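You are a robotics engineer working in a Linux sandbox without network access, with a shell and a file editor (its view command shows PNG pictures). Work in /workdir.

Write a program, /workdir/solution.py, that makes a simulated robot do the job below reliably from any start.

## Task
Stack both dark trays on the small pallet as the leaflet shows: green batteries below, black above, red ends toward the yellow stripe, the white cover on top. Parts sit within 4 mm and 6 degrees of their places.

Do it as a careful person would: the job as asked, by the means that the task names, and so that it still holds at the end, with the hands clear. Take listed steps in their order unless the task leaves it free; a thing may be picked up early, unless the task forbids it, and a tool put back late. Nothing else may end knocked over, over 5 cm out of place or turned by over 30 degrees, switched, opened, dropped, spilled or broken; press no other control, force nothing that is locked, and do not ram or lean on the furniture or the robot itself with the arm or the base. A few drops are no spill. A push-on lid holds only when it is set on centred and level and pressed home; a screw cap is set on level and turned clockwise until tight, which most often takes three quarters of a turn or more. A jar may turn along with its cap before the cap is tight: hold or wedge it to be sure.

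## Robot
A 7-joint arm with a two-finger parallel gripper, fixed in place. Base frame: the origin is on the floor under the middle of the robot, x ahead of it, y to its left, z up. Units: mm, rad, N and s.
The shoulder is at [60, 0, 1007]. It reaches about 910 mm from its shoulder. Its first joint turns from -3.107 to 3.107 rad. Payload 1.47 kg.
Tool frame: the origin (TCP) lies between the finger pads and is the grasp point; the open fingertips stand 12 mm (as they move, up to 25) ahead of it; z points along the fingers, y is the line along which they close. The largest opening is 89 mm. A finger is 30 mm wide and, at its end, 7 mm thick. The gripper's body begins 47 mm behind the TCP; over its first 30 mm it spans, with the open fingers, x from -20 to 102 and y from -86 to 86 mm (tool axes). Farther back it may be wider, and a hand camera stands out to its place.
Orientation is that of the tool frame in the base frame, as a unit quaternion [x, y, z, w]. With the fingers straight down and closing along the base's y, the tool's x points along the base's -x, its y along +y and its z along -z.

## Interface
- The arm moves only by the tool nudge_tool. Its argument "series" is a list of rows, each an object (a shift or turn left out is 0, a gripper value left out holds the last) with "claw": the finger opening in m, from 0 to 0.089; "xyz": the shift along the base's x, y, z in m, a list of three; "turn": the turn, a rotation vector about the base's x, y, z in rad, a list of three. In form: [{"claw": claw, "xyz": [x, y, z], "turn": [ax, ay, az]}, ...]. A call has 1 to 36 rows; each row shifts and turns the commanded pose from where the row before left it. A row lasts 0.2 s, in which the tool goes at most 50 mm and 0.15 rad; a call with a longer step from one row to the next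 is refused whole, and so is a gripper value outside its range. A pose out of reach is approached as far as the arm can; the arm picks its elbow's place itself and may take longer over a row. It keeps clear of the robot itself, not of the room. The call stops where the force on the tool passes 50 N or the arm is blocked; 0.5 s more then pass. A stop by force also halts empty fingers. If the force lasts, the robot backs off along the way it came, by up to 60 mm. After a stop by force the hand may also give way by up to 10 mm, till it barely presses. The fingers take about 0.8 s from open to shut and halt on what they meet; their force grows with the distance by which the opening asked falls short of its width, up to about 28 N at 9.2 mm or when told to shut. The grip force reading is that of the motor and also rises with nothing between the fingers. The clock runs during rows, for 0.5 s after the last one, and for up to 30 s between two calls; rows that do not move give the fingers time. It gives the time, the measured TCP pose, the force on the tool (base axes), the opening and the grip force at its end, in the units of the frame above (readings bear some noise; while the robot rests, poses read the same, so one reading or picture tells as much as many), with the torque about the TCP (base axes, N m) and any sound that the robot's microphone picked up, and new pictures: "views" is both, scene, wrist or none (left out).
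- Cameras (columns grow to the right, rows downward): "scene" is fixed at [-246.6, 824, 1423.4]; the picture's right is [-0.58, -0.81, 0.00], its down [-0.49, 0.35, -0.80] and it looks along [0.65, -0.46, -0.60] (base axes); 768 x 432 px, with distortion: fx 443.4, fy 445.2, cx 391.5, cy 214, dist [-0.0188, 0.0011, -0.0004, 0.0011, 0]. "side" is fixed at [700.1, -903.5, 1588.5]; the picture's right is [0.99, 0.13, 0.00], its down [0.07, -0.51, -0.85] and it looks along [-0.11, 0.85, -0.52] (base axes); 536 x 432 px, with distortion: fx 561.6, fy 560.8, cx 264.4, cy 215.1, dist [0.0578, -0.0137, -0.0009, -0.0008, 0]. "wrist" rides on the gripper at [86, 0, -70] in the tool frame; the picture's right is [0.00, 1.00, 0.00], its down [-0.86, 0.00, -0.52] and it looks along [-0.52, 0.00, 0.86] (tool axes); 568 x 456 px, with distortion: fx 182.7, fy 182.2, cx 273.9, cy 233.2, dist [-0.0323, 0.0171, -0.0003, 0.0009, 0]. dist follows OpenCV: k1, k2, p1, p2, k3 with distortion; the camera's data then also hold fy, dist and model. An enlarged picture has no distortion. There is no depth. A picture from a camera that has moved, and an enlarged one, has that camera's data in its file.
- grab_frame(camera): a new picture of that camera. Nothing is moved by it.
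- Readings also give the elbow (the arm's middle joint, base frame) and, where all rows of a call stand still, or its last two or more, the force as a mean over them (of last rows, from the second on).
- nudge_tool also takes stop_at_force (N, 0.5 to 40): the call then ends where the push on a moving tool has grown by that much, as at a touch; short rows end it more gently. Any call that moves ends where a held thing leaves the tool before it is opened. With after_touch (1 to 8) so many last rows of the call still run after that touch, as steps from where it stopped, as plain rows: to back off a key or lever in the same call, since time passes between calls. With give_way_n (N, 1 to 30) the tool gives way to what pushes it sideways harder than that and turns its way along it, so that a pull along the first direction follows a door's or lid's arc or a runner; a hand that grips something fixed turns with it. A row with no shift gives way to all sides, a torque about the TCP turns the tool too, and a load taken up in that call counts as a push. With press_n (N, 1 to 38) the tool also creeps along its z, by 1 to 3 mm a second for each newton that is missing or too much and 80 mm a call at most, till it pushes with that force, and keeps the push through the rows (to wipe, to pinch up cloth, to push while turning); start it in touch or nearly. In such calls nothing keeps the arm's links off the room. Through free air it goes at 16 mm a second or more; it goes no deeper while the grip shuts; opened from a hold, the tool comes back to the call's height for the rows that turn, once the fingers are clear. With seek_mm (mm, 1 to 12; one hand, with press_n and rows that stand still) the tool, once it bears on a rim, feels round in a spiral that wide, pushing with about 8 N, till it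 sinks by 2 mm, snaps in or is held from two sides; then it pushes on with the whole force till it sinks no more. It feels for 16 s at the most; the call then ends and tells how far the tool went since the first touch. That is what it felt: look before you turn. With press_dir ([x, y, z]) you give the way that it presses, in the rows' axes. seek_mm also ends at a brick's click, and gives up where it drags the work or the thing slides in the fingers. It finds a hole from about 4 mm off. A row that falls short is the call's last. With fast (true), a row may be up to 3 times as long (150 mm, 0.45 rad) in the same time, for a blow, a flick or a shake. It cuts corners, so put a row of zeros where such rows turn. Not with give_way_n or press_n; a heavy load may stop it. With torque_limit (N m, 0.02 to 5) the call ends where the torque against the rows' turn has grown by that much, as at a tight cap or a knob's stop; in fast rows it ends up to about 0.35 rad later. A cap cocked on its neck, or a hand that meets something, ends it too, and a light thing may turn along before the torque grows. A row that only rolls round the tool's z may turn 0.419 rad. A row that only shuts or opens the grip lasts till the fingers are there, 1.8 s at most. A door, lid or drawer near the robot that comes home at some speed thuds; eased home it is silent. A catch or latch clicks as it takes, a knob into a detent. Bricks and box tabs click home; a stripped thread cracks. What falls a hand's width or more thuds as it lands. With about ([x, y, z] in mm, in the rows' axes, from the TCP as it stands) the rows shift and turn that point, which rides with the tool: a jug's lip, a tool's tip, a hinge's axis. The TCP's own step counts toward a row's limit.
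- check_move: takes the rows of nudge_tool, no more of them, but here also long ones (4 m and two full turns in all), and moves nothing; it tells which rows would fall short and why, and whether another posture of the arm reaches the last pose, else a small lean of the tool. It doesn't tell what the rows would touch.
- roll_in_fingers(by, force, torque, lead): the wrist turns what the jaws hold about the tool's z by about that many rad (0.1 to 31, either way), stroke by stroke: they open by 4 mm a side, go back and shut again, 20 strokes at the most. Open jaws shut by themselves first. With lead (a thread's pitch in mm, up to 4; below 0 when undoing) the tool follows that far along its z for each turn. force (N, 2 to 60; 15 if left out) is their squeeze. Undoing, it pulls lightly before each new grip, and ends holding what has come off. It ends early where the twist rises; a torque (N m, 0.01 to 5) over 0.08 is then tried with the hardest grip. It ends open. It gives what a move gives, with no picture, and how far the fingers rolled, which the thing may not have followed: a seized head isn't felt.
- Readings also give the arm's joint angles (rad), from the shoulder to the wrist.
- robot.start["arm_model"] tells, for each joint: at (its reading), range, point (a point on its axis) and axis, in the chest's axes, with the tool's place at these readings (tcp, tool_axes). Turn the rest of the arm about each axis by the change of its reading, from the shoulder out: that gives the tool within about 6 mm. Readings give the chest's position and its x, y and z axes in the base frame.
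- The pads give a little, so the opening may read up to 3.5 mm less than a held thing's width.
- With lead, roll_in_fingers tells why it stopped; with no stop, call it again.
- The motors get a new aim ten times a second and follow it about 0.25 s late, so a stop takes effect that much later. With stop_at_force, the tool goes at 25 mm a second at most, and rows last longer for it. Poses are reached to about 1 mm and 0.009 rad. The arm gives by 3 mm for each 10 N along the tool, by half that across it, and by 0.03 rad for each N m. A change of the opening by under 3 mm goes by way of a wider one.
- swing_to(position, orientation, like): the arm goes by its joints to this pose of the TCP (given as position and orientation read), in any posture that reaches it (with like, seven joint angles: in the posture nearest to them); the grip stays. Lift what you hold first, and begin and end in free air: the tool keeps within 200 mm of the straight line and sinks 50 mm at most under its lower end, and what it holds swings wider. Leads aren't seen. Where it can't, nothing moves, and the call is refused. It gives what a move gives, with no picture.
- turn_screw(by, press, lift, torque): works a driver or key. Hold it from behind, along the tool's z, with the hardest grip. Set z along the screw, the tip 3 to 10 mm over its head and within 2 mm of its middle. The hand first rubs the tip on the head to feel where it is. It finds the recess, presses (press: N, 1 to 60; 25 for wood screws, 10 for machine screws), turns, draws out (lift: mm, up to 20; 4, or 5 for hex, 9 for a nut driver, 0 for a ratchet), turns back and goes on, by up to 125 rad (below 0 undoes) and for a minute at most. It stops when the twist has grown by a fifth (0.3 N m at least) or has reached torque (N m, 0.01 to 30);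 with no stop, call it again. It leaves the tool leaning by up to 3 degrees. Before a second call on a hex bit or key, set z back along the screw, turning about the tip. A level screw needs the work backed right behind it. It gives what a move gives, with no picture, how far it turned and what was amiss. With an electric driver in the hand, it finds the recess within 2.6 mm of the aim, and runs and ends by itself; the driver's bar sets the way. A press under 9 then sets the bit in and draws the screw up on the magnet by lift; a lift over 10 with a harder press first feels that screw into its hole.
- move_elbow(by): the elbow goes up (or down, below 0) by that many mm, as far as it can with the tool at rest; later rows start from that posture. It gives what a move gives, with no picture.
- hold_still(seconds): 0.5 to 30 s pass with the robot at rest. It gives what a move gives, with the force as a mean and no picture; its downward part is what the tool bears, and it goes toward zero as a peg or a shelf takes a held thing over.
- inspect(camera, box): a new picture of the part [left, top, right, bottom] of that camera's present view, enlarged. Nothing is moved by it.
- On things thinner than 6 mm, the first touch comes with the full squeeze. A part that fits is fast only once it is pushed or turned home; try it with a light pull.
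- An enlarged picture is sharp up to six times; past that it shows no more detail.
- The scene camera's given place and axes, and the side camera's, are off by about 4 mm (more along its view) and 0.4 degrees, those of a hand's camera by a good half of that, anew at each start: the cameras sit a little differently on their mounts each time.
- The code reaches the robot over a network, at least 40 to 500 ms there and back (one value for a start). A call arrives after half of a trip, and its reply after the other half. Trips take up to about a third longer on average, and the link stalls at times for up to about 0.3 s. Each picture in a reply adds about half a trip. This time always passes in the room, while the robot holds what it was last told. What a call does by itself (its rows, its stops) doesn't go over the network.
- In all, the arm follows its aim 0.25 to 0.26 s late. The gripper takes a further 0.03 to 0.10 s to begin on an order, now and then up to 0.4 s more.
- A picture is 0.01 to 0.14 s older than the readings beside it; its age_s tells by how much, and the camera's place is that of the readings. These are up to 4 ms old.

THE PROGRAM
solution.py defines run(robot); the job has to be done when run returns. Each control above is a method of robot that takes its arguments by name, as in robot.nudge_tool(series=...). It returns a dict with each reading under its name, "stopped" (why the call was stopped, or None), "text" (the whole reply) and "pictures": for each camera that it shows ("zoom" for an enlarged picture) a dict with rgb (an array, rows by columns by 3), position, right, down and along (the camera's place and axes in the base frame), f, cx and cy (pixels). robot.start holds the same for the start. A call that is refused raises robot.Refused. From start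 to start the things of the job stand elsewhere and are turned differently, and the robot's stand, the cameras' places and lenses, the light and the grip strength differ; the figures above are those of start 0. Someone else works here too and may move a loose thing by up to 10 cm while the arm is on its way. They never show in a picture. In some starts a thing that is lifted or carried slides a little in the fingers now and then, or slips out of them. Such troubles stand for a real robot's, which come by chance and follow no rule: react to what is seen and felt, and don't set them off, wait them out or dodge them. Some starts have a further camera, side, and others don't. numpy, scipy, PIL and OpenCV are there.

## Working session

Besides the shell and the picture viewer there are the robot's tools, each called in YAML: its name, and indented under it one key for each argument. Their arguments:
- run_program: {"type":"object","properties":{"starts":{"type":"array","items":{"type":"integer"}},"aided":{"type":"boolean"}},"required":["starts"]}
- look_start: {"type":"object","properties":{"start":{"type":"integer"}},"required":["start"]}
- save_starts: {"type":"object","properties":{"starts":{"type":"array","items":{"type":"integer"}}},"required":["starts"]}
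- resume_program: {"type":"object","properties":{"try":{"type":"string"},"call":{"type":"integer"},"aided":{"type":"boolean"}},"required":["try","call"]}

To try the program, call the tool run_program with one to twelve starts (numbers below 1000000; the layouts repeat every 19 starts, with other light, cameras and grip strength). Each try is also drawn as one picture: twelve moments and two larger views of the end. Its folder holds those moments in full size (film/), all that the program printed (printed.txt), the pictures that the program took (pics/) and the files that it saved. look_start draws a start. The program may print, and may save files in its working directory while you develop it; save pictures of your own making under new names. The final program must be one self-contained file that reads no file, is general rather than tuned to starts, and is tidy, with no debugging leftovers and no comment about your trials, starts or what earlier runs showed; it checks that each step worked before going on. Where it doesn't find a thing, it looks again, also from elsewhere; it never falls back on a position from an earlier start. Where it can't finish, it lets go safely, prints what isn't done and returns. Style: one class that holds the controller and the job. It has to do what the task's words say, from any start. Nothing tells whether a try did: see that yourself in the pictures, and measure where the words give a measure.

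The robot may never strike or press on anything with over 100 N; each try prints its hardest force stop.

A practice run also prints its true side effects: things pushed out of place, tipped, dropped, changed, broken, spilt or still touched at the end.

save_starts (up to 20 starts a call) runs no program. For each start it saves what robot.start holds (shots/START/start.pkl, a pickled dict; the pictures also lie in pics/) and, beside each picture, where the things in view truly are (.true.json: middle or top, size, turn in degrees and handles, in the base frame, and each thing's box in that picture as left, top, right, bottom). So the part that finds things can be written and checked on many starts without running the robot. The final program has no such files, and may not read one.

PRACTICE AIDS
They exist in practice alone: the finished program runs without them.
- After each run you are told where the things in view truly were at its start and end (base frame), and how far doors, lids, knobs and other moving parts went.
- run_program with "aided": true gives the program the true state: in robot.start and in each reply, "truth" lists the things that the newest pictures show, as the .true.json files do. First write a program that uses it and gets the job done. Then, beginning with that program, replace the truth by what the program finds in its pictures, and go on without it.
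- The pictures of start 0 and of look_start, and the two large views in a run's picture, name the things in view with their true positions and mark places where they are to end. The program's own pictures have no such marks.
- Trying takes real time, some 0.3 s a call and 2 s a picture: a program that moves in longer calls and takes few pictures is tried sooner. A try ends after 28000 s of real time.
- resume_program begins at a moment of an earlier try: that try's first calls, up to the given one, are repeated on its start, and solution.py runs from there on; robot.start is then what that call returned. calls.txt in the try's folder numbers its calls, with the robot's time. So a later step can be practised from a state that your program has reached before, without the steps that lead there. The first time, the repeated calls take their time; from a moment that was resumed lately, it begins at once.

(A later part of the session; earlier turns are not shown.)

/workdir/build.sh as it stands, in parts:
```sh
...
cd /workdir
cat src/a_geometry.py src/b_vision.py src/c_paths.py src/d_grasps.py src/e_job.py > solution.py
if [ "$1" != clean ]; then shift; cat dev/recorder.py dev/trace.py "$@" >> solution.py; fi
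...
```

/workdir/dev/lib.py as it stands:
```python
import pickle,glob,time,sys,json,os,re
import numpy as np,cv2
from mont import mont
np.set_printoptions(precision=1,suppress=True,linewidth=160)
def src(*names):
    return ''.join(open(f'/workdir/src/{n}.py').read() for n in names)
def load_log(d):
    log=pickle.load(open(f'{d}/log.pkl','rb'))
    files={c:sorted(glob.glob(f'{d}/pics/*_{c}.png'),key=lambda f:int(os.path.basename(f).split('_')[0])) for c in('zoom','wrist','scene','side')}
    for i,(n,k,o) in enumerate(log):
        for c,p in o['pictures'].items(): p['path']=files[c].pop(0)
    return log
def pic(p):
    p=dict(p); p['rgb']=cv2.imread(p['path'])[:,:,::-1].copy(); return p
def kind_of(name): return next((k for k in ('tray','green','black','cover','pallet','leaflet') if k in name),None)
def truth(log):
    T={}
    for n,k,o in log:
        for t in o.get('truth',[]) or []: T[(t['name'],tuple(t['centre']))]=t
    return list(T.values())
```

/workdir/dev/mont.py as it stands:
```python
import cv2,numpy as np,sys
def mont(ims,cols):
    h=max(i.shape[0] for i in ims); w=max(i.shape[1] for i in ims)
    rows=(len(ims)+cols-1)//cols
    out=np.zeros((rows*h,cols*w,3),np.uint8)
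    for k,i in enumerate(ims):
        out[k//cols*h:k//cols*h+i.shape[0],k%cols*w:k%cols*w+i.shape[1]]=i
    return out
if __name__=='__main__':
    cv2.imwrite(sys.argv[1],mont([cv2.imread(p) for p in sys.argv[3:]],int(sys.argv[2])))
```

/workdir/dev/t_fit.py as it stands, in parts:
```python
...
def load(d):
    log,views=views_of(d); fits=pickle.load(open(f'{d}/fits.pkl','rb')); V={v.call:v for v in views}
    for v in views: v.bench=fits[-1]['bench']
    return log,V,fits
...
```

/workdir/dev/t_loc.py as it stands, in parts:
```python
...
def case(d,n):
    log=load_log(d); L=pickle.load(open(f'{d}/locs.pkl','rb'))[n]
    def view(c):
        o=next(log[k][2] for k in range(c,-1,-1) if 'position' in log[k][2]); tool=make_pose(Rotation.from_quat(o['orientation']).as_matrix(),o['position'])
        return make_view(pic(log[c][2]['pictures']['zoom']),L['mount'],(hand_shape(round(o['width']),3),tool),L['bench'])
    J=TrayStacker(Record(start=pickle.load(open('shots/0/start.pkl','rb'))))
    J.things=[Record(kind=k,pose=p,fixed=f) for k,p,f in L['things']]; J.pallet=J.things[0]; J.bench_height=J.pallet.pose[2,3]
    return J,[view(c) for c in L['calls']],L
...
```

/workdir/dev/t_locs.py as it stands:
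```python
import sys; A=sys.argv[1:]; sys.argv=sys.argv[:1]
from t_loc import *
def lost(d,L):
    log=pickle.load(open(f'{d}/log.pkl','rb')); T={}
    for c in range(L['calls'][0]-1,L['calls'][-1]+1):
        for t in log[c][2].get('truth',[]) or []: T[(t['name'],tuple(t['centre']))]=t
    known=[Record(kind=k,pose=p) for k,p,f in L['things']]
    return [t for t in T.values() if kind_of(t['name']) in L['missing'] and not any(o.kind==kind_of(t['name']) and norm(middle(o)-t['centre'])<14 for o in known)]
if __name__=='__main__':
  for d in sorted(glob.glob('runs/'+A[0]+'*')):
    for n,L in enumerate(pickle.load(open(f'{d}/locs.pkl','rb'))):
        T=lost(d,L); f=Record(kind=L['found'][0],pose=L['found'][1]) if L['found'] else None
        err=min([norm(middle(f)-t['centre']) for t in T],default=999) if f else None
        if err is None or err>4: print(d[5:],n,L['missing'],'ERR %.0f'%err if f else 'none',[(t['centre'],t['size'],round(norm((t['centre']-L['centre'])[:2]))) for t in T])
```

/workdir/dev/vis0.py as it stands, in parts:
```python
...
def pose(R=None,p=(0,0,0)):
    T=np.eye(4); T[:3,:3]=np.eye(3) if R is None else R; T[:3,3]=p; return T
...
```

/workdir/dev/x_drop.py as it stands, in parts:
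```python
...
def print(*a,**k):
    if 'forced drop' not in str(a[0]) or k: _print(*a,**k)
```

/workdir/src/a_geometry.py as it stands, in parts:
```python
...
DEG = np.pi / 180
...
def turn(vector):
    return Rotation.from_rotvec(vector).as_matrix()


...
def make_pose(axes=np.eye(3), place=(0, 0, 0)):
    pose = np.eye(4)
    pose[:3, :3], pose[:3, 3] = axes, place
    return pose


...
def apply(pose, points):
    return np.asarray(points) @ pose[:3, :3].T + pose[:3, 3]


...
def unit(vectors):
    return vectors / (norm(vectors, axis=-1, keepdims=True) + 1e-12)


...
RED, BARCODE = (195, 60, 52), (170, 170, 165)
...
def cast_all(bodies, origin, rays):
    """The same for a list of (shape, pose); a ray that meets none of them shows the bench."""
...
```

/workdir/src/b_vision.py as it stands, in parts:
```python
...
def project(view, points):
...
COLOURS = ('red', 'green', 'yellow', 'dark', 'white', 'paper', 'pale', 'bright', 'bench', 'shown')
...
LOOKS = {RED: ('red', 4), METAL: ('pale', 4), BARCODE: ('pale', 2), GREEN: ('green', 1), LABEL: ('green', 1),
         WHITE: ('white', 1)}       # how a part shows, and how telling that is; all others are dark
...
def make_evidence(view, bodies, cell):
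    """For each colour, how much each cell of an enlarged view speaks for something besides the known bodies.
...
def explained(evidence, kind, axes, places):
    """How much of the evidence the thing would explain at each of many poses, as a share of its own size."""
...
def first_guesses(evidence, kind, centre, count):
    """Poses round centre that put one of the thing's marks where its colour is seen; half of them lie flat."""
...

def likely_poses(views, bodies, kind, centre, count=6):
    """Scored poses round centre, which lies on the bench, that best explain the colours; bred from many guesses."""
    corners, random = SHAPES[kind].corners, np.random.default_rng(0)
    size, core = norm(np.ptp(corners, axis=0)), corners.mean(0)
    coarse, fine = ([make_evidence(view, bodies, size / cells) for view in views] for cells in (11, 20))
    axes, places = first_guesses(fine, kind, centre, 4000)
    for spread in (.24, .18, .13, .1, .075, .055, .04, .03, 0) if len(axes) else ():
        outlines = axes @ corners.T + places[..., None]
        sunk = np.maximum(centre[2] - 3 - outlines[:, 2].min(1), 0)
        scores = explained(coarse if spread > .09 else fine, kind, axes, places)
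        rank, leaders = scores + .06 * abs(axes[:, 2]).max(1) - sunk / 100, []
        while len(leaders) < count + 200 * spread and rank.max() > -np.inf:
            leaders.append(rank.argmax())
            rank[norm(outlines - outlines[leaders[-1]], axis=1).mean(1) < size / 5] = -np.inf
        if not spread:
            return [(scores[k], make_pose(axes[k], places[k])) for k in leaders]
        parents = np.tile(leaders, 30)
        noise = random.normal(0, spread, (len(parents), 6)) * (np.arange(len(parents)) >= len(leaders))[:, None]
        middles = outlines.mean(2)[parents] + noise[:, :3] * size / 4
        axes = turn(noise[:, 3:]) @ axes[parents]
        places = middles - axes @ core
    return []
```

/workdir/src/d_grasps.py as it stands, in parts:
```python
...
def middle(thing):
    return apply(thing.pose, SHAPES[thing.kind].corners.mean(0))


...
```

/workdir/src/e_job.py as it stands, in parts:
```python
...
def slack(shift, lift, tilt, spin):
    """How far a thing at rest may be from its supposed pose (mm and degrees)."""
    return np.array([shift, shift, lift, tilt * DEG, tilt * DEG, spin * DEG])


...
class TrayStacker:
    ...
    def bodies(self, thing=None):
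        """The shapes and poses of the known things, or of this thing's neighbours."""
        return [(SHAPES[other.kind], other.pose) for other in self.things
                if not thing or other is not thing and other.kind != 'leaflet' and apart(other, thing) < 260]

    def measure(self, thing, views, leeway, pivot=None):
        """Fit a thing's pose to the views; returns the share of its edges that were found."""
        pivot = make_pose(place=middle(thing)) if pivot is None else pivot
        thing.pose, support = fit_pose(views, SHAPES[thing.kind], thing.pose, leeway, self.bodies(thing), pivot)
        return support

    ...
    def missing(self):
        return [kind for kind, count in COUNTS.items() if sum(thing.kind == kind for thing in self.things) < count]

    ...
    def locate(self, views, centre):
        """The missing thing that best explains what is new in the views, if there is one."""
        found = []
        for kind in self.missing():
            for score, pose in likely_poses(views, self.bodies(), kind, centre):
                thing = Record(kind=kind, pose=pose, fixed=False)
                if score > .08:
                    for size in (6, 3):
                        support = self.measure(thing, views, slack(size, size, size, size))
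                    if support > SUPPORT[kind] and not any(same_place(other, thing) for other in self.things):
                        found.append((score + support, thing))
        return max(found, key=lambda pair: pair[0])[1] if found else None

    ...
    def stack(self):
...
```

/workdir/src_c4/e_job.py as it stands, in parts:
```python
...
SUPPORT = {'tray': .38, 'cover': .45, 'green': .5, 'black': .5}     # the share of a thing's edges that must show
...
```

View /workdir/v/m.png

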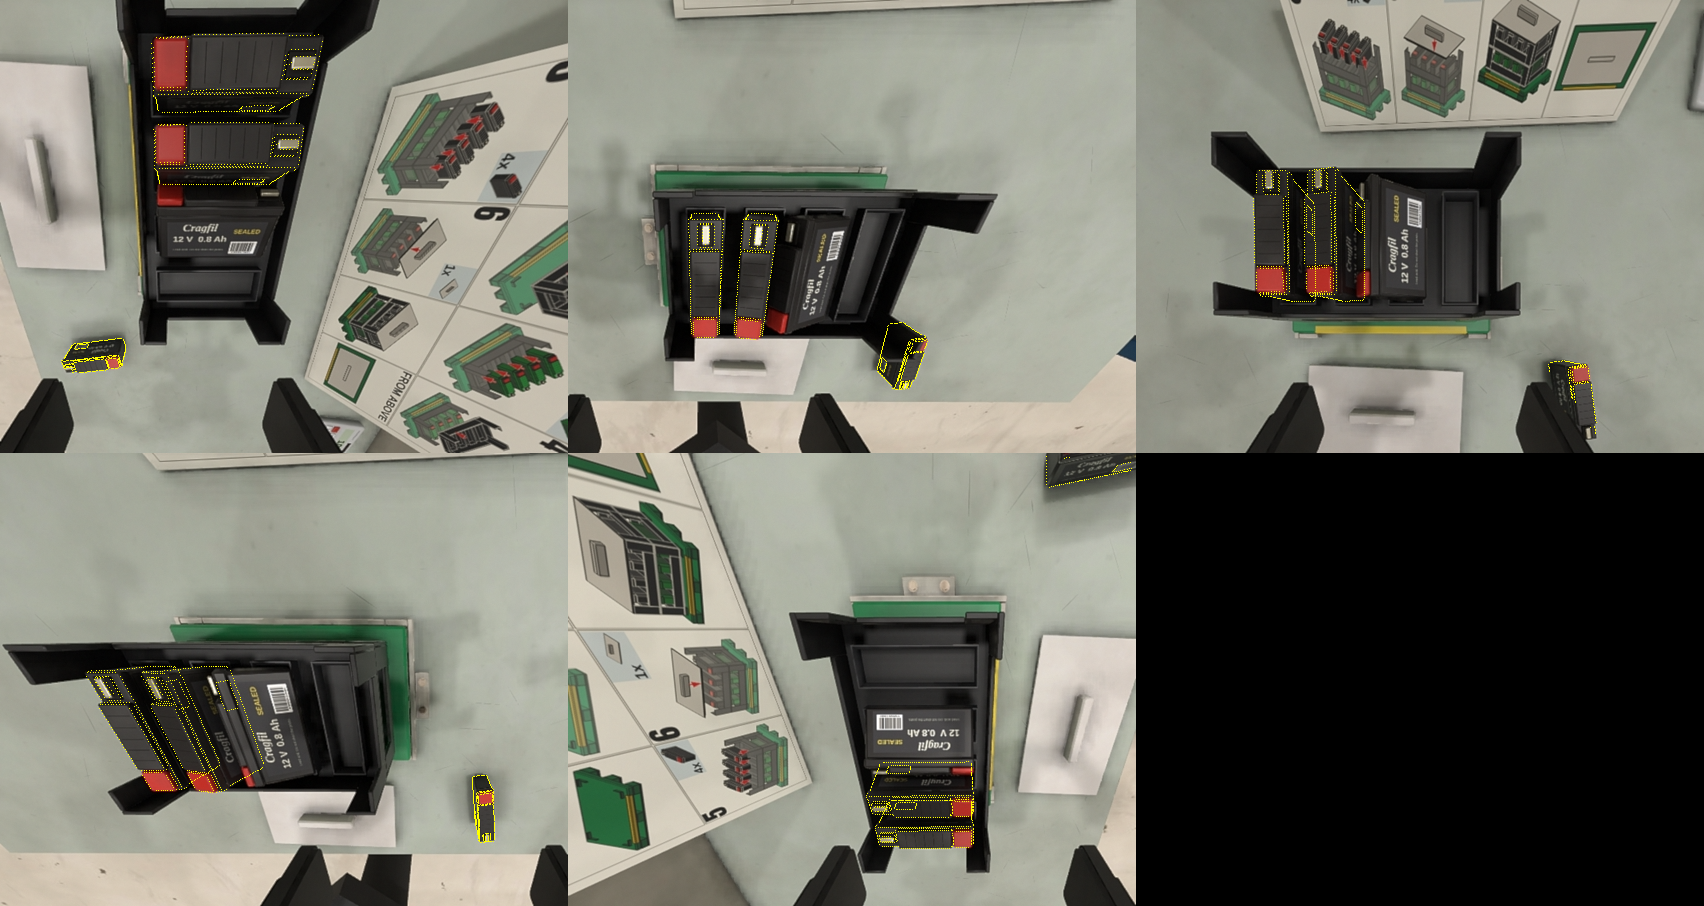

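```bash
cd /workdir && python3 - <<'EOF'
def sub(s,a,b):
    assert s.count(a)==1,(s.count(a),a); return s.replace(a,b)
p='src/b_vision.py'; s=open(p).read()
s=sub(s,"def likely_poses",'''def ground_under(bodies, centre):
    """A function that gives the height of the bench or the known bodies at places near centre."""
    line, sky = np.arange(-300, 300, 3), centre + 20000 * Z
    rays = unit(np.stack(np.meshgrid(line, line, [0], indexing='ij'), -1).reshape(-1, 3) + centre - sky)
    heights = np.maximum(sky[2] + cast_all(bodies, sky, rays)[0] * rays[:, 2], centre[2]).reshape(len(line), -1)
    heights = cv2.erode(heights, np.ones((3, 3)))
    return lambda x, y: heights[tuple(((a - b + 301.5) / 3).clip(0, 199).astype(int) for a, b in zip((x, y), centre))]


def likely_poses''')
s=sub(s,"""    axes, places = first_guesses(fine, kind, centre, 4000)
""","""    axes, places = first_guesses(fine, kind, centre, 4000)
    ground, probes = ground_under(bodies, centre), np.array(list(product(*np.linspace(corners[0], corners[-1], 3).T)))
""")
s=sub(s,"""        outlines = axes @ corners.T + places[..., None]
        sunk = np.maximum(centre[2] - 3 - outlines[:, 2].min(1), 0)
""","""        outlines = axes @ probes.T + places[..., None]
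        sunk = np.maximum(ground(outlines[:, 0], outlines[:, 1]) - outlines[:, 2] - 4, 0).mean(1)
""")
s=sub(s,"- sunk / 100, []","- sunk / 25, []")
s=sub(s,"< size / 5] = -np.inf","< size / 6] = -np.inf")
open(p,'w').write(s)
EOF
cat > dev/t_reg.py <<'EOF'
import sys; B=sys.argv[1:]; sys.argv=sys.argv[:1]
from t_locs import *
from multiprocessing import Pool
def cases(pat):
    out=[]
    for d in sorted(glob.glob(f'runs/{pat}*')):
        for n,L in enumerate(pickle.load(open(f'{d}/locs.pkl','rb'))):
            T=[t for t in lost(d,L) if norm((t['centre']-L['centre'])[:2])<200]
            if T: out.append((d,n,T))
    return out
def cands(c):
    d,n,T=c; J,views,L=case(d,n)
    return {k:likely_poses(views,J.bodies(),k,L['centre']) for k in J.missing()}
if __name__=='__main__':
    C=[c for p in B for c in cases(p)]; t0=time.time()
    with Pool(2) as p: R=p.map(cands,C,1)
    pickle.dump((C,R),open('dev/reg.pkl','wb')); print(len(C),time.time()-t0)
EOF
cat > dev/t_reg2.py <<'EOF'
import sys; B2=sys.argv[1:]; sys.argv=sys.argv[:1]
from t_reg import *
import t_loc
def go(a):
    (d,n,T),R=a; J,views,L=case(d,n); t_loc.likely_poses=lambda v,b,k,c: R[k]; sup={}
    m=J.measure
    def me(t,*a): sup[id(t)]=m(t,*a); keep.append(t); return sup[id(t)]
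    keep=[]; J.measure=me
    t0=time.time(); t=J.locate(views,L['centre']); best=max(s for k in R for s,_ in R[k]) if any(R.values()) else 0
    if not t: return f"{d[5:]}:{n} NONE {T[0]['name'][:13]} tilt {T[0].get('tilt')} r {norm((T[0]['centre']-L['centre'])[:2]):.0f} score {best:.2f} sup {max(sup.values(),default=0):.2f}",0,time.time()-t0
    x=min(T,key=lambda x:norm(middle(t)-x['centre'])); e=norm(middle(t)-x['centre']); dt=np.arccos(t.pose[2,2])/DEG-x['tilt']
    s=J.measure(t,views,slack(1,1,1,1))
    return f"{d[5:]}:{n} {t.kind} tilt {x['tilt']} err {e:.1f} dtilt {dt:.0f} score {best:.2f} sup {s:.2f}",e<2.5 and abs(dt)<3 and s>SUPPORT[t.kind]+.08 and best>.15,time.time()-t0
if __name__=='__main__':
    C,R=pickle.load(open('dev/reg.pkl','rb'))
    with Pool(2) as p: O=p.map(go,list(zip(C,R)),1)
    for s,ok,_ in O:
        if not ok: print(s)
    print(sum(bool(o[1]) for o in O),'of',len(O),np.mean([o[2] for o in O]))
EOF
export OMP_NUM_THREADS=1; timeout 575 python3 dev/t_reg.py 013
```

```text
56 446.74850821495056
```

```bash
cd /workdir && export OMP_NUM_THREADS=1; timeout 575 python3 dev/t_reg2.py; sed -i 's/for size in (6, 3):/for size in (7, 4, 2):/; s/support = self.measure(thing, views, slack(size, size, size, size))/support = self.measure(thing, views, slack(size, size, 2 * size, 1.5 * size))/' src/e_job.py; timeout 300 python3 dev/t_reg2.py
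```

```text
013_start20:2 green tilt 90 err 1.3 dtilt 3 score 0.38 sup 0.81
013_start22:0 black tilt 60 err 57.1 dtilt -48 score 0.18 sup 0.60
013_start25:1 green tilt 90 err 0.6 dtilt 3 score 0.28 sup 0.73
013_start25:2 NONE slim green ba tilt 90 r 119 score 0.21 sup 0.32
013_start34:3 NONE slim black ba tilt 0 r 24 score 0.38 sup 0.48
013_start34:4 NONE slim black ba tilt 0 r 6 score 0.38 sup 0.36
50 of 56 7.814293175935745
```

```bash
cd /workdir && export OMP_NUM_THREADS=1; cat > dev/t_reg3.py <<'EOF'
import sys; B3=sys.argv[1:]; sys.argv=sys.argv[:1]
from t_reg import *
C,R=pickle.load(open('dev/reg.pkl','rb'))
for (d,n,T),r in zip(C,R):
    if f'{d[5:]}:{n}' in B3:
        J,views,L=case(d,n); x=T[0]; print(d,n,x['centre'],x['yaw'],x['tilt'],'pallet',apply(inv(J.pallet.pose),x['centre']))
        for k in r:
            for s,p in r[k]:
                t=Record(kind=k,pose=p,fixed=False); o=f"  {s:.2f} {(middle(t)-x['centre']).round()} x{(p[:3,0]*100).round()} z{(p[:3,2]*100).round()}"
                for size in (7,4,2): sup=J.measure(t,views,slack(size,size,2*size,1.5*size)); o+=f' {sup:.2f}'
                print(o,(middle(t)-x['centre']).round(),(t.pose[:3,2]*100).round())
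EOF
python3 dev/t_reg3.py 013_start34:3 013_start34:4 013_start22:0
```

```text
runs/013_start22 0 [487.0, 467.0, 891.0] 45.0 60 pallet [ 14.5   0.3 150.5]
  0.18 [ 2. -6.  2.] x[ 63.  72. -29.] z[-74.  67.   4.] 0.52 0.55 0.56 [-0. -3. -0.] [-69.  67.  28.]
  0.17 [-32.  40.  21.] x[ 23.  93. -28.] z[-88.  32.  34.] 0.23 0.27 0.25 [-33.  37.  12.] [-83.  39.  40.]
  0.16 [-30.  -5.   5.] x[ 90. -42.  11.] z[-11.   3.  99.] 0.27 0.27 0.28 [-32.  -9.   3.] [ -2.  -6. 100.]
  0.17 [-22.  -5.  21.] x[ 66. -75.  -2.] z[-61. -55.  57.] 0.37 0.34 0.38 [-25.  -6.  15.] [-53. -51.  67.]
  0.15 [-44.  45.   8.] x[61. 78. 14.] z[  7. -23.  97.] 0.61 0.65 0.58 [-38.  38.   3.] [  2.  -8. 100.]
  0.14 [-52.  51.  21.] x[-40.  85. -34.] z[-92. -38.  11.] 0.21 0.20 0.21 [-48.  44.  20.] [-87. -48.   9.]
runs/013_start34 3 [626.0, -48.0, 908.0] 0.0 0 pallet [ -1.6   1.7 167.7]
  0.38 [-1. -7. -0.] x[100.  -2.  -2.] z[ 2. 25. 97.] 0.47 0.48 0.58 [-0. -3.  0.] [-0. 13. 99.]
  0.34 [-33. -34.  -6.] x[ -1. -99. -14.] z[-21. -13.  97.] 0.25 0.25 0.25 [-30. -28.  -8.] [-37. -30.  88.]
  0.33 [-6. -1. -9.] x[ 94. -25. -23.] z[ 14. -33.  94.] 0.26 0.31 0.31 [-8. -5. -8.] [23. -5. 97.]
  0.33 [-4. 16.  2.] x[ 99.   9. -13.] z[ 15. -51.  85.] 0.45 0.45 0.46 [-1.  6.  1.] [  1. -24.  97.]
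  0.32 [-11. -31.   6.] x[ 35. -94.   2.] z[-52. -18.  83.] 0.17 0.19 0.19 [-16. -26.  -3.] [-50. -36.  79.]
  0.30 [-10.  22.  -5.] x[ 75.  66. -10.] z[ 4. 10. 99.] 0.19 0.20 0.19 [-11.  14.  -7.] [16. 18. 97.]
runs/013_start34 4 [631.0, -119.0, 908.0] -11.0 0 pallet [ 69.4   6.7 167.7]
  0.38 [ 1. 13.  3.] x[ 98. -21.   1.] z[-11. -49.  87.] 0.50 0.52 0.66 [-1.  1.  0.] [ -1.  -2. 100.]
  0.35 [-11.  -9.  -6.] x[ 92. -30. -26.] z[32. 17. 93.] 0.31 0.31 0.31 [-12.  -9. -10.] [32.  8. 94.]
  0.33 [-22.  35.  -6.] x[ 32.  92. -22.] z[-10.  26.  96.] 0.19 0.26 0.23 [-26.  38.  -5.] [-12.  15.  98.]
  0.31 [-5. 19.  1.] x[ 96.  27. -11.] z[14. -9. 99.] 0.21 0.20 0.20 [-9. 14. -7.] [23.  3. 97.]
  0.31 [-9. 38.  9.] x[46. 88. 11.] z[-43.  10.  90.] 0.22 0.23 0.22 [-8. 38. 15.] [-47.  -2.  88.]
  0.30 [-18.  34.  -3.] x[ 81.  54. -23.] z[ 42. -26.  87.] 0.19 0.17 0.16 [-14.  37.   0.] [ 32. -31.  89.]
```

```bash
cd /workdir && export OMP_NUM_THREADS=1; cat > dev/t_reg4.py <<'EOF'
import sys; sys.argv=sys.argv[:1]
from t_reg import *
import t_loc
ims=[]
for d,n in (('runs/013_start22',0),('runs/013_start34',3),('runs/013_start34',4)):
    J,views,L=case(d,n); true=L['found'][1]; ev=[make_evidence(v,J.bodies(),115/20) for v in views]
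    A=np.arange(-30,31,6); P=np.array([true@make_pose(place=57*Z)@make_pose(turn(a*DEG*X))@make_pose(place=-57*Z) for a in A])
    for st in (2,8):
        LOOKS[BARCODE]=('pale',st); print(d[-2:],n,st,(explained(ev,'black',P[:,:3,:3],P[:,:3,3])*100).round())
    print('   sup',[round(float(J.measure(Record(kind='black',pose=p,fixed=False),views,slack(1,1,1,1))),2) for p in P])
    for e in ev:
        c=project(e.view,middle(Record(kind='black',pose=true))).astype(int); x,y=(c-100).clip(0,e.view.size-200)
        m=e.maps[[COLOURS.index(c) for c in('dark','pale','red')],1:-1,1:-1].transpose(1,2,0)
        ims.append(np.hstack([((m+.6)*150).clip(0,255).astype(np.uint8)[y:y+200,x:x+170],e.view.rgb[y:y+200,x:x+170,::-1].astype(np.uint8)]))
cv2.imwrite('v/m.png',mont(ims,5))
EOF
python3 dev/t_reg4.py
```

```text
22 0 2 [ 5.  9.  9. 14. 17. 20. 18. 15. 13. 11. 11.]
22 0 8 [ 0.  9. 12. 26. 35. 41. 36. 25. 20. 16. 14.]
   sup [0.19, 0.21, 0.25, 0.4, 0.51, 0.74, 0.49, 0.39, 0.4, 0.34, 0.36]
34 3 2 [37. 38. 38. 39. 39. 39. 39. 39. 38. 36. 35.]
34 3 8 [28. 31. 32. 33. 34. 35. 34. 33. 31. 29. 27.]
   sup [0.4, 0.38, 0.42, 0.48, 0.57, 0.67, 0.58, 0.45, 0.41, 0.4, 0.41]
34 4 2 [37. 39. 39. 39. 40. 41. 41. 40. 39. 38. 38.]
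34 4 8 [30. 32. 33. 34. 36. 37. 37. 35. 32. 31. 31.]
   sup [0.31, 0.39, 0.44, 0.5, 0.58, 0.72, 0.6, 0.48, 0.43, 0.38, 0.38]
```

View /workdir/v/m.png

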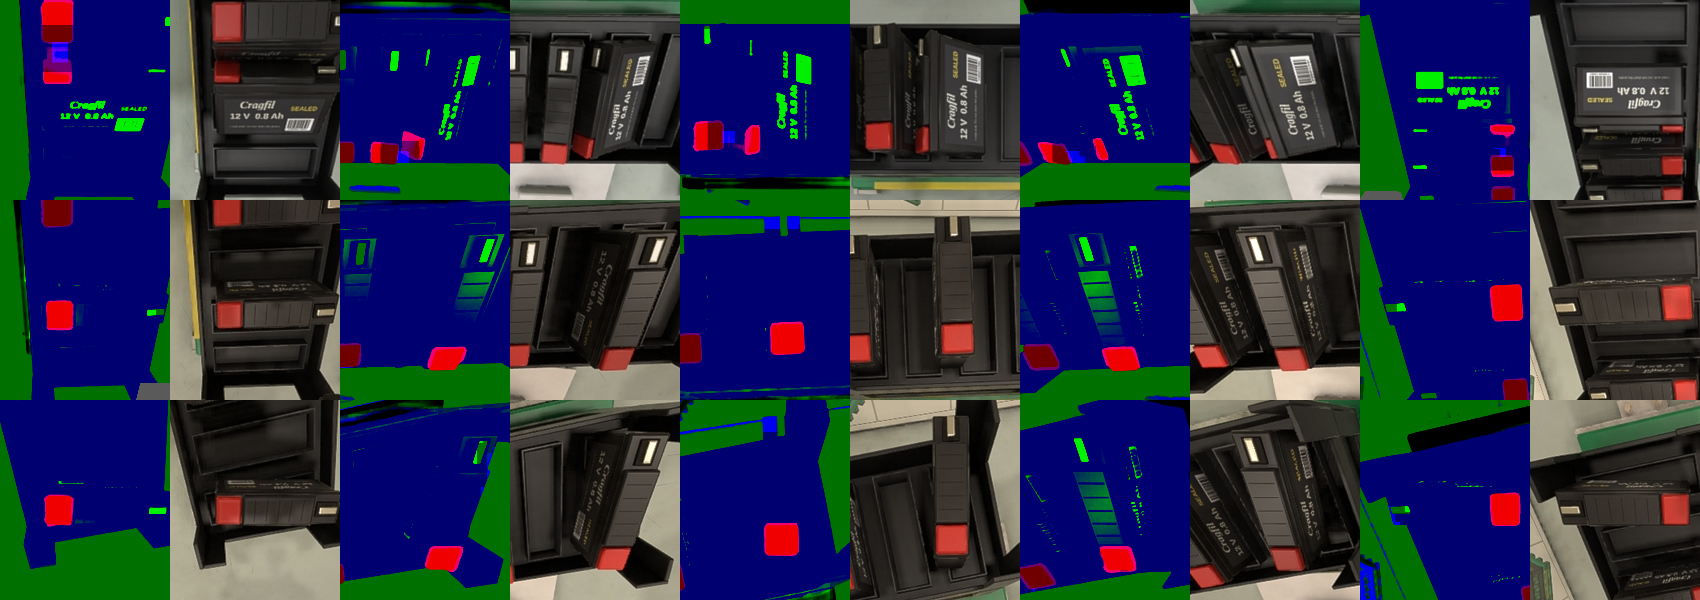

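```bash
cd /workdir; ls; wc -l src/*; cat build.sh; cat src/a_geometry.py
```

```text
build.sh
dev
pics
runs
shots
solution.py
src
src_c4
start0
v
  228 src/a_geometry.py
  435 src/b_vision.py
  111 src/c_paths.py
  119 src/d_grasps.py
  606 src/e_job.py
 1499 total
#!/bin/bash
# build.sh clean | dev [extra files]
cd /workdir
cat src/a_geometry.py src/b_vision.py src/c_paths.py src/d_grasps.py src/e_job.py > solution.py
if [ "$1" != clean ]; then shift; cat dev/recorder.py dev/trace.py "$@" >> solution.py; fi
python3 -c "import ast;ast.parse(open('solution.py').read())"; wc -l solution.py
"""Stack two trays of batteries and a cover on the pallet, in the leaflet's order.

Units are mm, rad and N. A pose is a 4 x 4 matrix in the robot's base frame. A thing's
own frame has its origin in the middle of its underside, x along its length and z up.
A battery's red end lies toward -x, the pallet's yellow stripe toward -y.
"""
from contextlib import suppress
from functools import lru_cache
from itertools import product
from types import SimpleNamespace as Record

import cv2
import numpy as np
from numpy.linalg import inv, norm
from scipy.ndimage import maximum_filter
from scipy.spatial.transform import Rotation

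X, Y, Z = np.eye(3)
DEG = np.pi / 180


# ---------------------------------------------------------------- poses

def turn(vector):
    return Rotation.from_rotvec(vector).as_matrix()


def turn_between(start, end):
    """The rotation vector (base axes) that takes one pose's axes to the other's."""
    return Rotation.from_matrix(end[:3, :3] @ start[:3, :3].T).as_rotvec()


def make_pose(axes=np.eye(3), place=(0, 0, 0)):
    pose = np.eye(4)
    pose[:3, :3], pose[:3, 3] = axes, place
    return pose


def level_pose(place, yaw=0.0):
    return make_pose(turn(yaw * Z), place)


def shifted(pose, shift):
    return make_pose(pose[:3, :3], pose[:3, 3] + shift)


def apply(pose, points):
    return np.asarray(points) @ pose[:3, :3].T + pose[:3, 3]


def heading(vector):
    return np.arctan2(vector[1], vector[0])


def toward(angle):
    return np.array([np.cos(angle), np.sin(angle), 0.0])


def wrap(angle):
    return (angle + np.pi) % (2 * np.pi) - np.pi


def unit(vectors):
    return vectors / (norm(vectors, axis=-1, keepdims=True) + 1e-12)


def dots(a, b):
    return (a * b).sum(-1)


def fingers_down(yaw):
    """Tool axes with the fingers straight down and the camera's side toward yaw."""
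    return turn(yaw * Z) @ np.diag([1.0, -1.0, -1.0])


# ---------------------------------------------------------------- shapes

BENCH, DARK, RIM, SHADE = (150, 150, 135), (52, 50, 49), (66, 64, 63), (33, 33, 33)
GREEN, LABEL, DECK, YELLOW = (60, 150, 62), (38, 80, 42), (45, 125, 70), (200, 170, 45)
WHITE, PAPER, METAL = (190, 178, 170), (200, 190, 170), (205, 195, 170)
RED, BARCODE = (195, 60, 52), (170, 170, 165)

DECK_HEIGHT = 40.0      # the pallet's deck over the bench
TRAY_PITCH = 73.0       # from one tray's underside to the next one's
POCKET_FLOOR = 11.8
POCKETS = (-75, -25, 25, 75)
LEAFLET_LEAN = 27 * DEG


def make_shape(parts, step=3.0):
    """A shape of boxes (x range, y range, z range, colour, bevel), with points along their edges."""
    low = np.array([[min(r) for r in part[:3]] for part in parts], float)
    high = np.array([[max(r) for r in part[:3]] for part in parts], float)
    rows = []
    for lo, hi, part in zip(low, high, parts):
        for along, s, t in product(range(3), (-1, 1), (-1, 1)):
            count = int((hi[along] - lo[along] - 2 * part[4] - 1) / step)
            first, second = s * np.eye(3)[(along + 1) % 3], t * np.eye(3)[(along + 2) % 3]
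            middle = (lo + hi) / 2 + (first + second) * (hi - lo) / 2
            rows += [np.r_[middle + (k - (count - 1) / 2) * step * np.eye(3)[along], first, second, part[4]]
                     for k in range(count)]
    rows = np.array(rows)
    corners = np.array(list(product(*zip(low.min(0), high.max(0)))))
    return Record(low=low, high=high, colour=np.array([part[3] for part in parts], float), corners=corners,
                  points=rows[:, :3], first=rows[:, 3:6], second=rows[:, 6:9], bevel=rows[:, 9])


def tray_parts():
    floor = 11
    parts = [((-90, 90), (-45, 45), (0, 7), DARK, 0), ((-110, 110), (-65, 65), (7, floor), DARK, .7)]
    for s in (-1, 1):
        parts += [((-110, 110), (s * 61.1, s * 65), (floor, 39), DARK, .7),
                  ((s * 106.2, s * 110), (-65, 65), (floor, 33), DARK, .7)]
        for t in (-1, 1):
            parts += [((s * 84.3, s * 110), (t * 61.1, t * 65), (floor, 80), DARK, .7),
                      ((s * 106.2, s * 110), (t * 41.2, t * 65), (floor, 80), DARK, .7)]
        for x in POCKETS:
            parts += [((x + s * 15.1, x + s * 16.8), (-52.2, 52.2), (floor, 25.2), RIM, 0),
                      ((x - 16.8, x + 16.8), (s * 50.4, s * 52.2), (floor, 25.2), RIM, 0)]
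    return parts


def pallet_parts():
    deck = DECK_HEIGHT - 1.8        # its rounded edges show a little below its top
    parts = [((-129.9, 129.9), (-79.8, 79.8), (deck - 14, deck), DECK, 2),
             ((-98.6, 98.6), (-79.9, -70.5), (deck - 12, deck + .5), YELLOW, 0)]
    for s, t in product((-1, 1), repeat=2):
        parts += [((s * 85.5, s * 110.1), (t * 60.9, t * 65.2), (deck, deck + 8), DECK, .8),
                  ((s * 105.7, s * 110.1), (t * 41, t * 65.2), (deck, deck + 8), DECK, .8)]
    return parts


def battery_parts(colour, label):
    return [((-47.1, 47.1), (-11.6, 11.6), (0, 45), colour, 1),
            ((-40, 40), (-11.7, 11.7), (1.5, 38.2), label, 0),
            ((14.3, 37.1), (-11.8, 0), (6, 19.6), BARCODE, 0),
            ((-37.1, -14.3), (0, 11.8), (6, 19.6), BARCODE, 0),
            ((-48, 48), (-12.4, 12.4), (45, 52.4), colour, .8),
            ((-27.2, 27.2), (-11.6, 11.6), (52.4, 57.5), colour, 1),
            ((-46.7, -28.2), (-10.4, 10.4), (52.4, 57.6), RED, 1),
            ((29, 45), (-6, 6), (52.4, 54.5), SHADE, .5),
            ((31, 44), (-2.4, 2.4), (54.5, 56.8), METAL, .3)]


SHAPES = {
    'tray': make_shape(tray_parts(), 4),
    'pallet': make_shape(pallet_parts()),
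    'green': make_shape(battery_parts(GREEN, LABEL), 2),
    'black': make_shape(battery_parts(DARK, DARK), 2),
    'cover': make_shape([((-90, 90), (-45, 45), (0, 8.7), WHITE, 0),
                         ((-109.7, 109.7), (-64.8, 64.8), (8.7, 11.2), WHITE, .7),
                         ((-45.3, 45.3), (-8.2, 8.2), (11.2, 37.5), WHITE, 2.5)]),
    'leaflet': make_shape([((-210, 210), (0, 60), (z, z + 33), PAPER, 0) for z in range(0, 297, 33)] +
                          [((-210, 210), (60, 170), (30, 225), PAPER, 0)], 8),
}


def fingertip(opening):
    """How far the fingertips stand ahead of the TCP; the fingers swing on links."""
    return np.sqrt(53.2 ** 2 - (opening / 2 - 10) ** 2) - 28.2


@lru_cache(maxsize=None)
def hand_shape(opening, margin=0.0):
    """The gripper, its camera and the wrist, in the tool frame."""
    tip, half = fingertip(opening), opening / 2
    boxes = [((-24, 24), (-50, 50), (-80, -47)), ((-52, 36), (-52, 52), (-140, -72)),
             ((-48, 48), (-48, 48), (-290, -140))]
    if not margin:
        boxes += [((68, 103), (-14, 14), (-90, -54)), ((30, 70), (-8, 8), (-115, -78))]
    for s in (-1, 1):
        boxes += [((-15, 15), (s * half, s * (half + 7)), (tip - 40, tip - 2)),
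                  ((-13, 13), (s * half, s * (half + 7)), (tip - 5, tip)),
                  ((-8, 8), (s * half, s * (half + 13)), (tip - 40, tip - 9)),
                  ((-5, 5), (s * half, s * (half + 13)), (tip - 12, tip - 6.5)),
                  ((-16, 16), (s * (half - 2), s * (half + 17)), (tip - 53, tip - 40)),
                  ((-16, 16), (s * max(half - 25, 0), s * (half + 30)), (tip - 80, tip - 51)),
                  ((-8, 8), (s * half, s * (half + 43)), (tip - 90, tip - 57))]
    return make_shape([[(min(r) - margin, max(r) + margin) for r in box] + [SHADE, 0] for box in boxes], 5)


def entries(low, high, origins, rays):
    """How far rays go into boxes: per axis, and in all (inf where they miss). Rays and origins are columns."""
    scale = 1 / np.where(abs(rays) < 1e-9, 1e-9, rays).astype(np.float32)[:, None]
    a, b = ((side.T[..., None].astype(np.float32) - origins[:, None].astype(np.float32)) * scale
            for side in (low, high))
    near = np.minimum(a, b)
    enter = near.max(0)
    enter[(enter > np.maximum(a, b).min(0)) | (enter < 0)] = np.inf
    return near, enter


def cast(shape, pose, origin, rays):
    """How far each ray goes to the shape, and the shaded colour of the face that it meets."""
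    rays = rays @ pose[:3, :3]
    near, enter = entries(shape.low, shape.high, apply(inv(pose), origin)[:, None], np.ascontiguousarray(rays.T))
    each, part = np.arange(len(rays)), enter.argmin(0)
    axis = near[:, part, each].argmax(0)
    upward = -np.sign(rays[each, axis]) * pose[2, axis]
    return enter[part, each], shape.colour[part] * (.5 + .5 * np.maximum(upward, -.3))[:, None]


def cast_all(bodies, origin, rays):
    """The same for a list of (shape, pose); a ray that meets none of them shows the bench."""
    depth, colour = np.full(len(rays), np.inf), np.tile(np.array(BENCH, float), (len(rays), 1))
    for shape, pose in bodies:
        reach, shade = cast(shape, pose, origin, rays)
        nearer = reach < depth
        depth[nearer], colour[nearer] = reach[nearer], shade[nearer]
    return depth, colour


def gap(shape, pose, other, other_pose, limit=30.0):
    """The distance between two shapes, up to the limit; 0 where they overlap."""
    least = limit
    for a, b, between in ((shape, other, inv(other_pose) @ pose), (other, shape, inv(pose) @ other_pose)):
        corners = apply(between, a.corners)
        if (corners.min(0) > b.corners[-1] + least).any() or (corners.max(0) < b.corners[0] - least).any():
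            return least
        points = apply(between, a.points)
        points = points[((points > b.corners[0] - least) & (points < b.corners[-1] + least)).all(1)]
        if len(points):
            squares = sum(np.maximum(np.maximum(b.low[:, k] - points[:, k, None],
                                                points[:, k, None] - b.high[:, k]), 0) ** 2 for k in range(3))
            least = min(least, np.sqrt(squares.min()))
    return least
```

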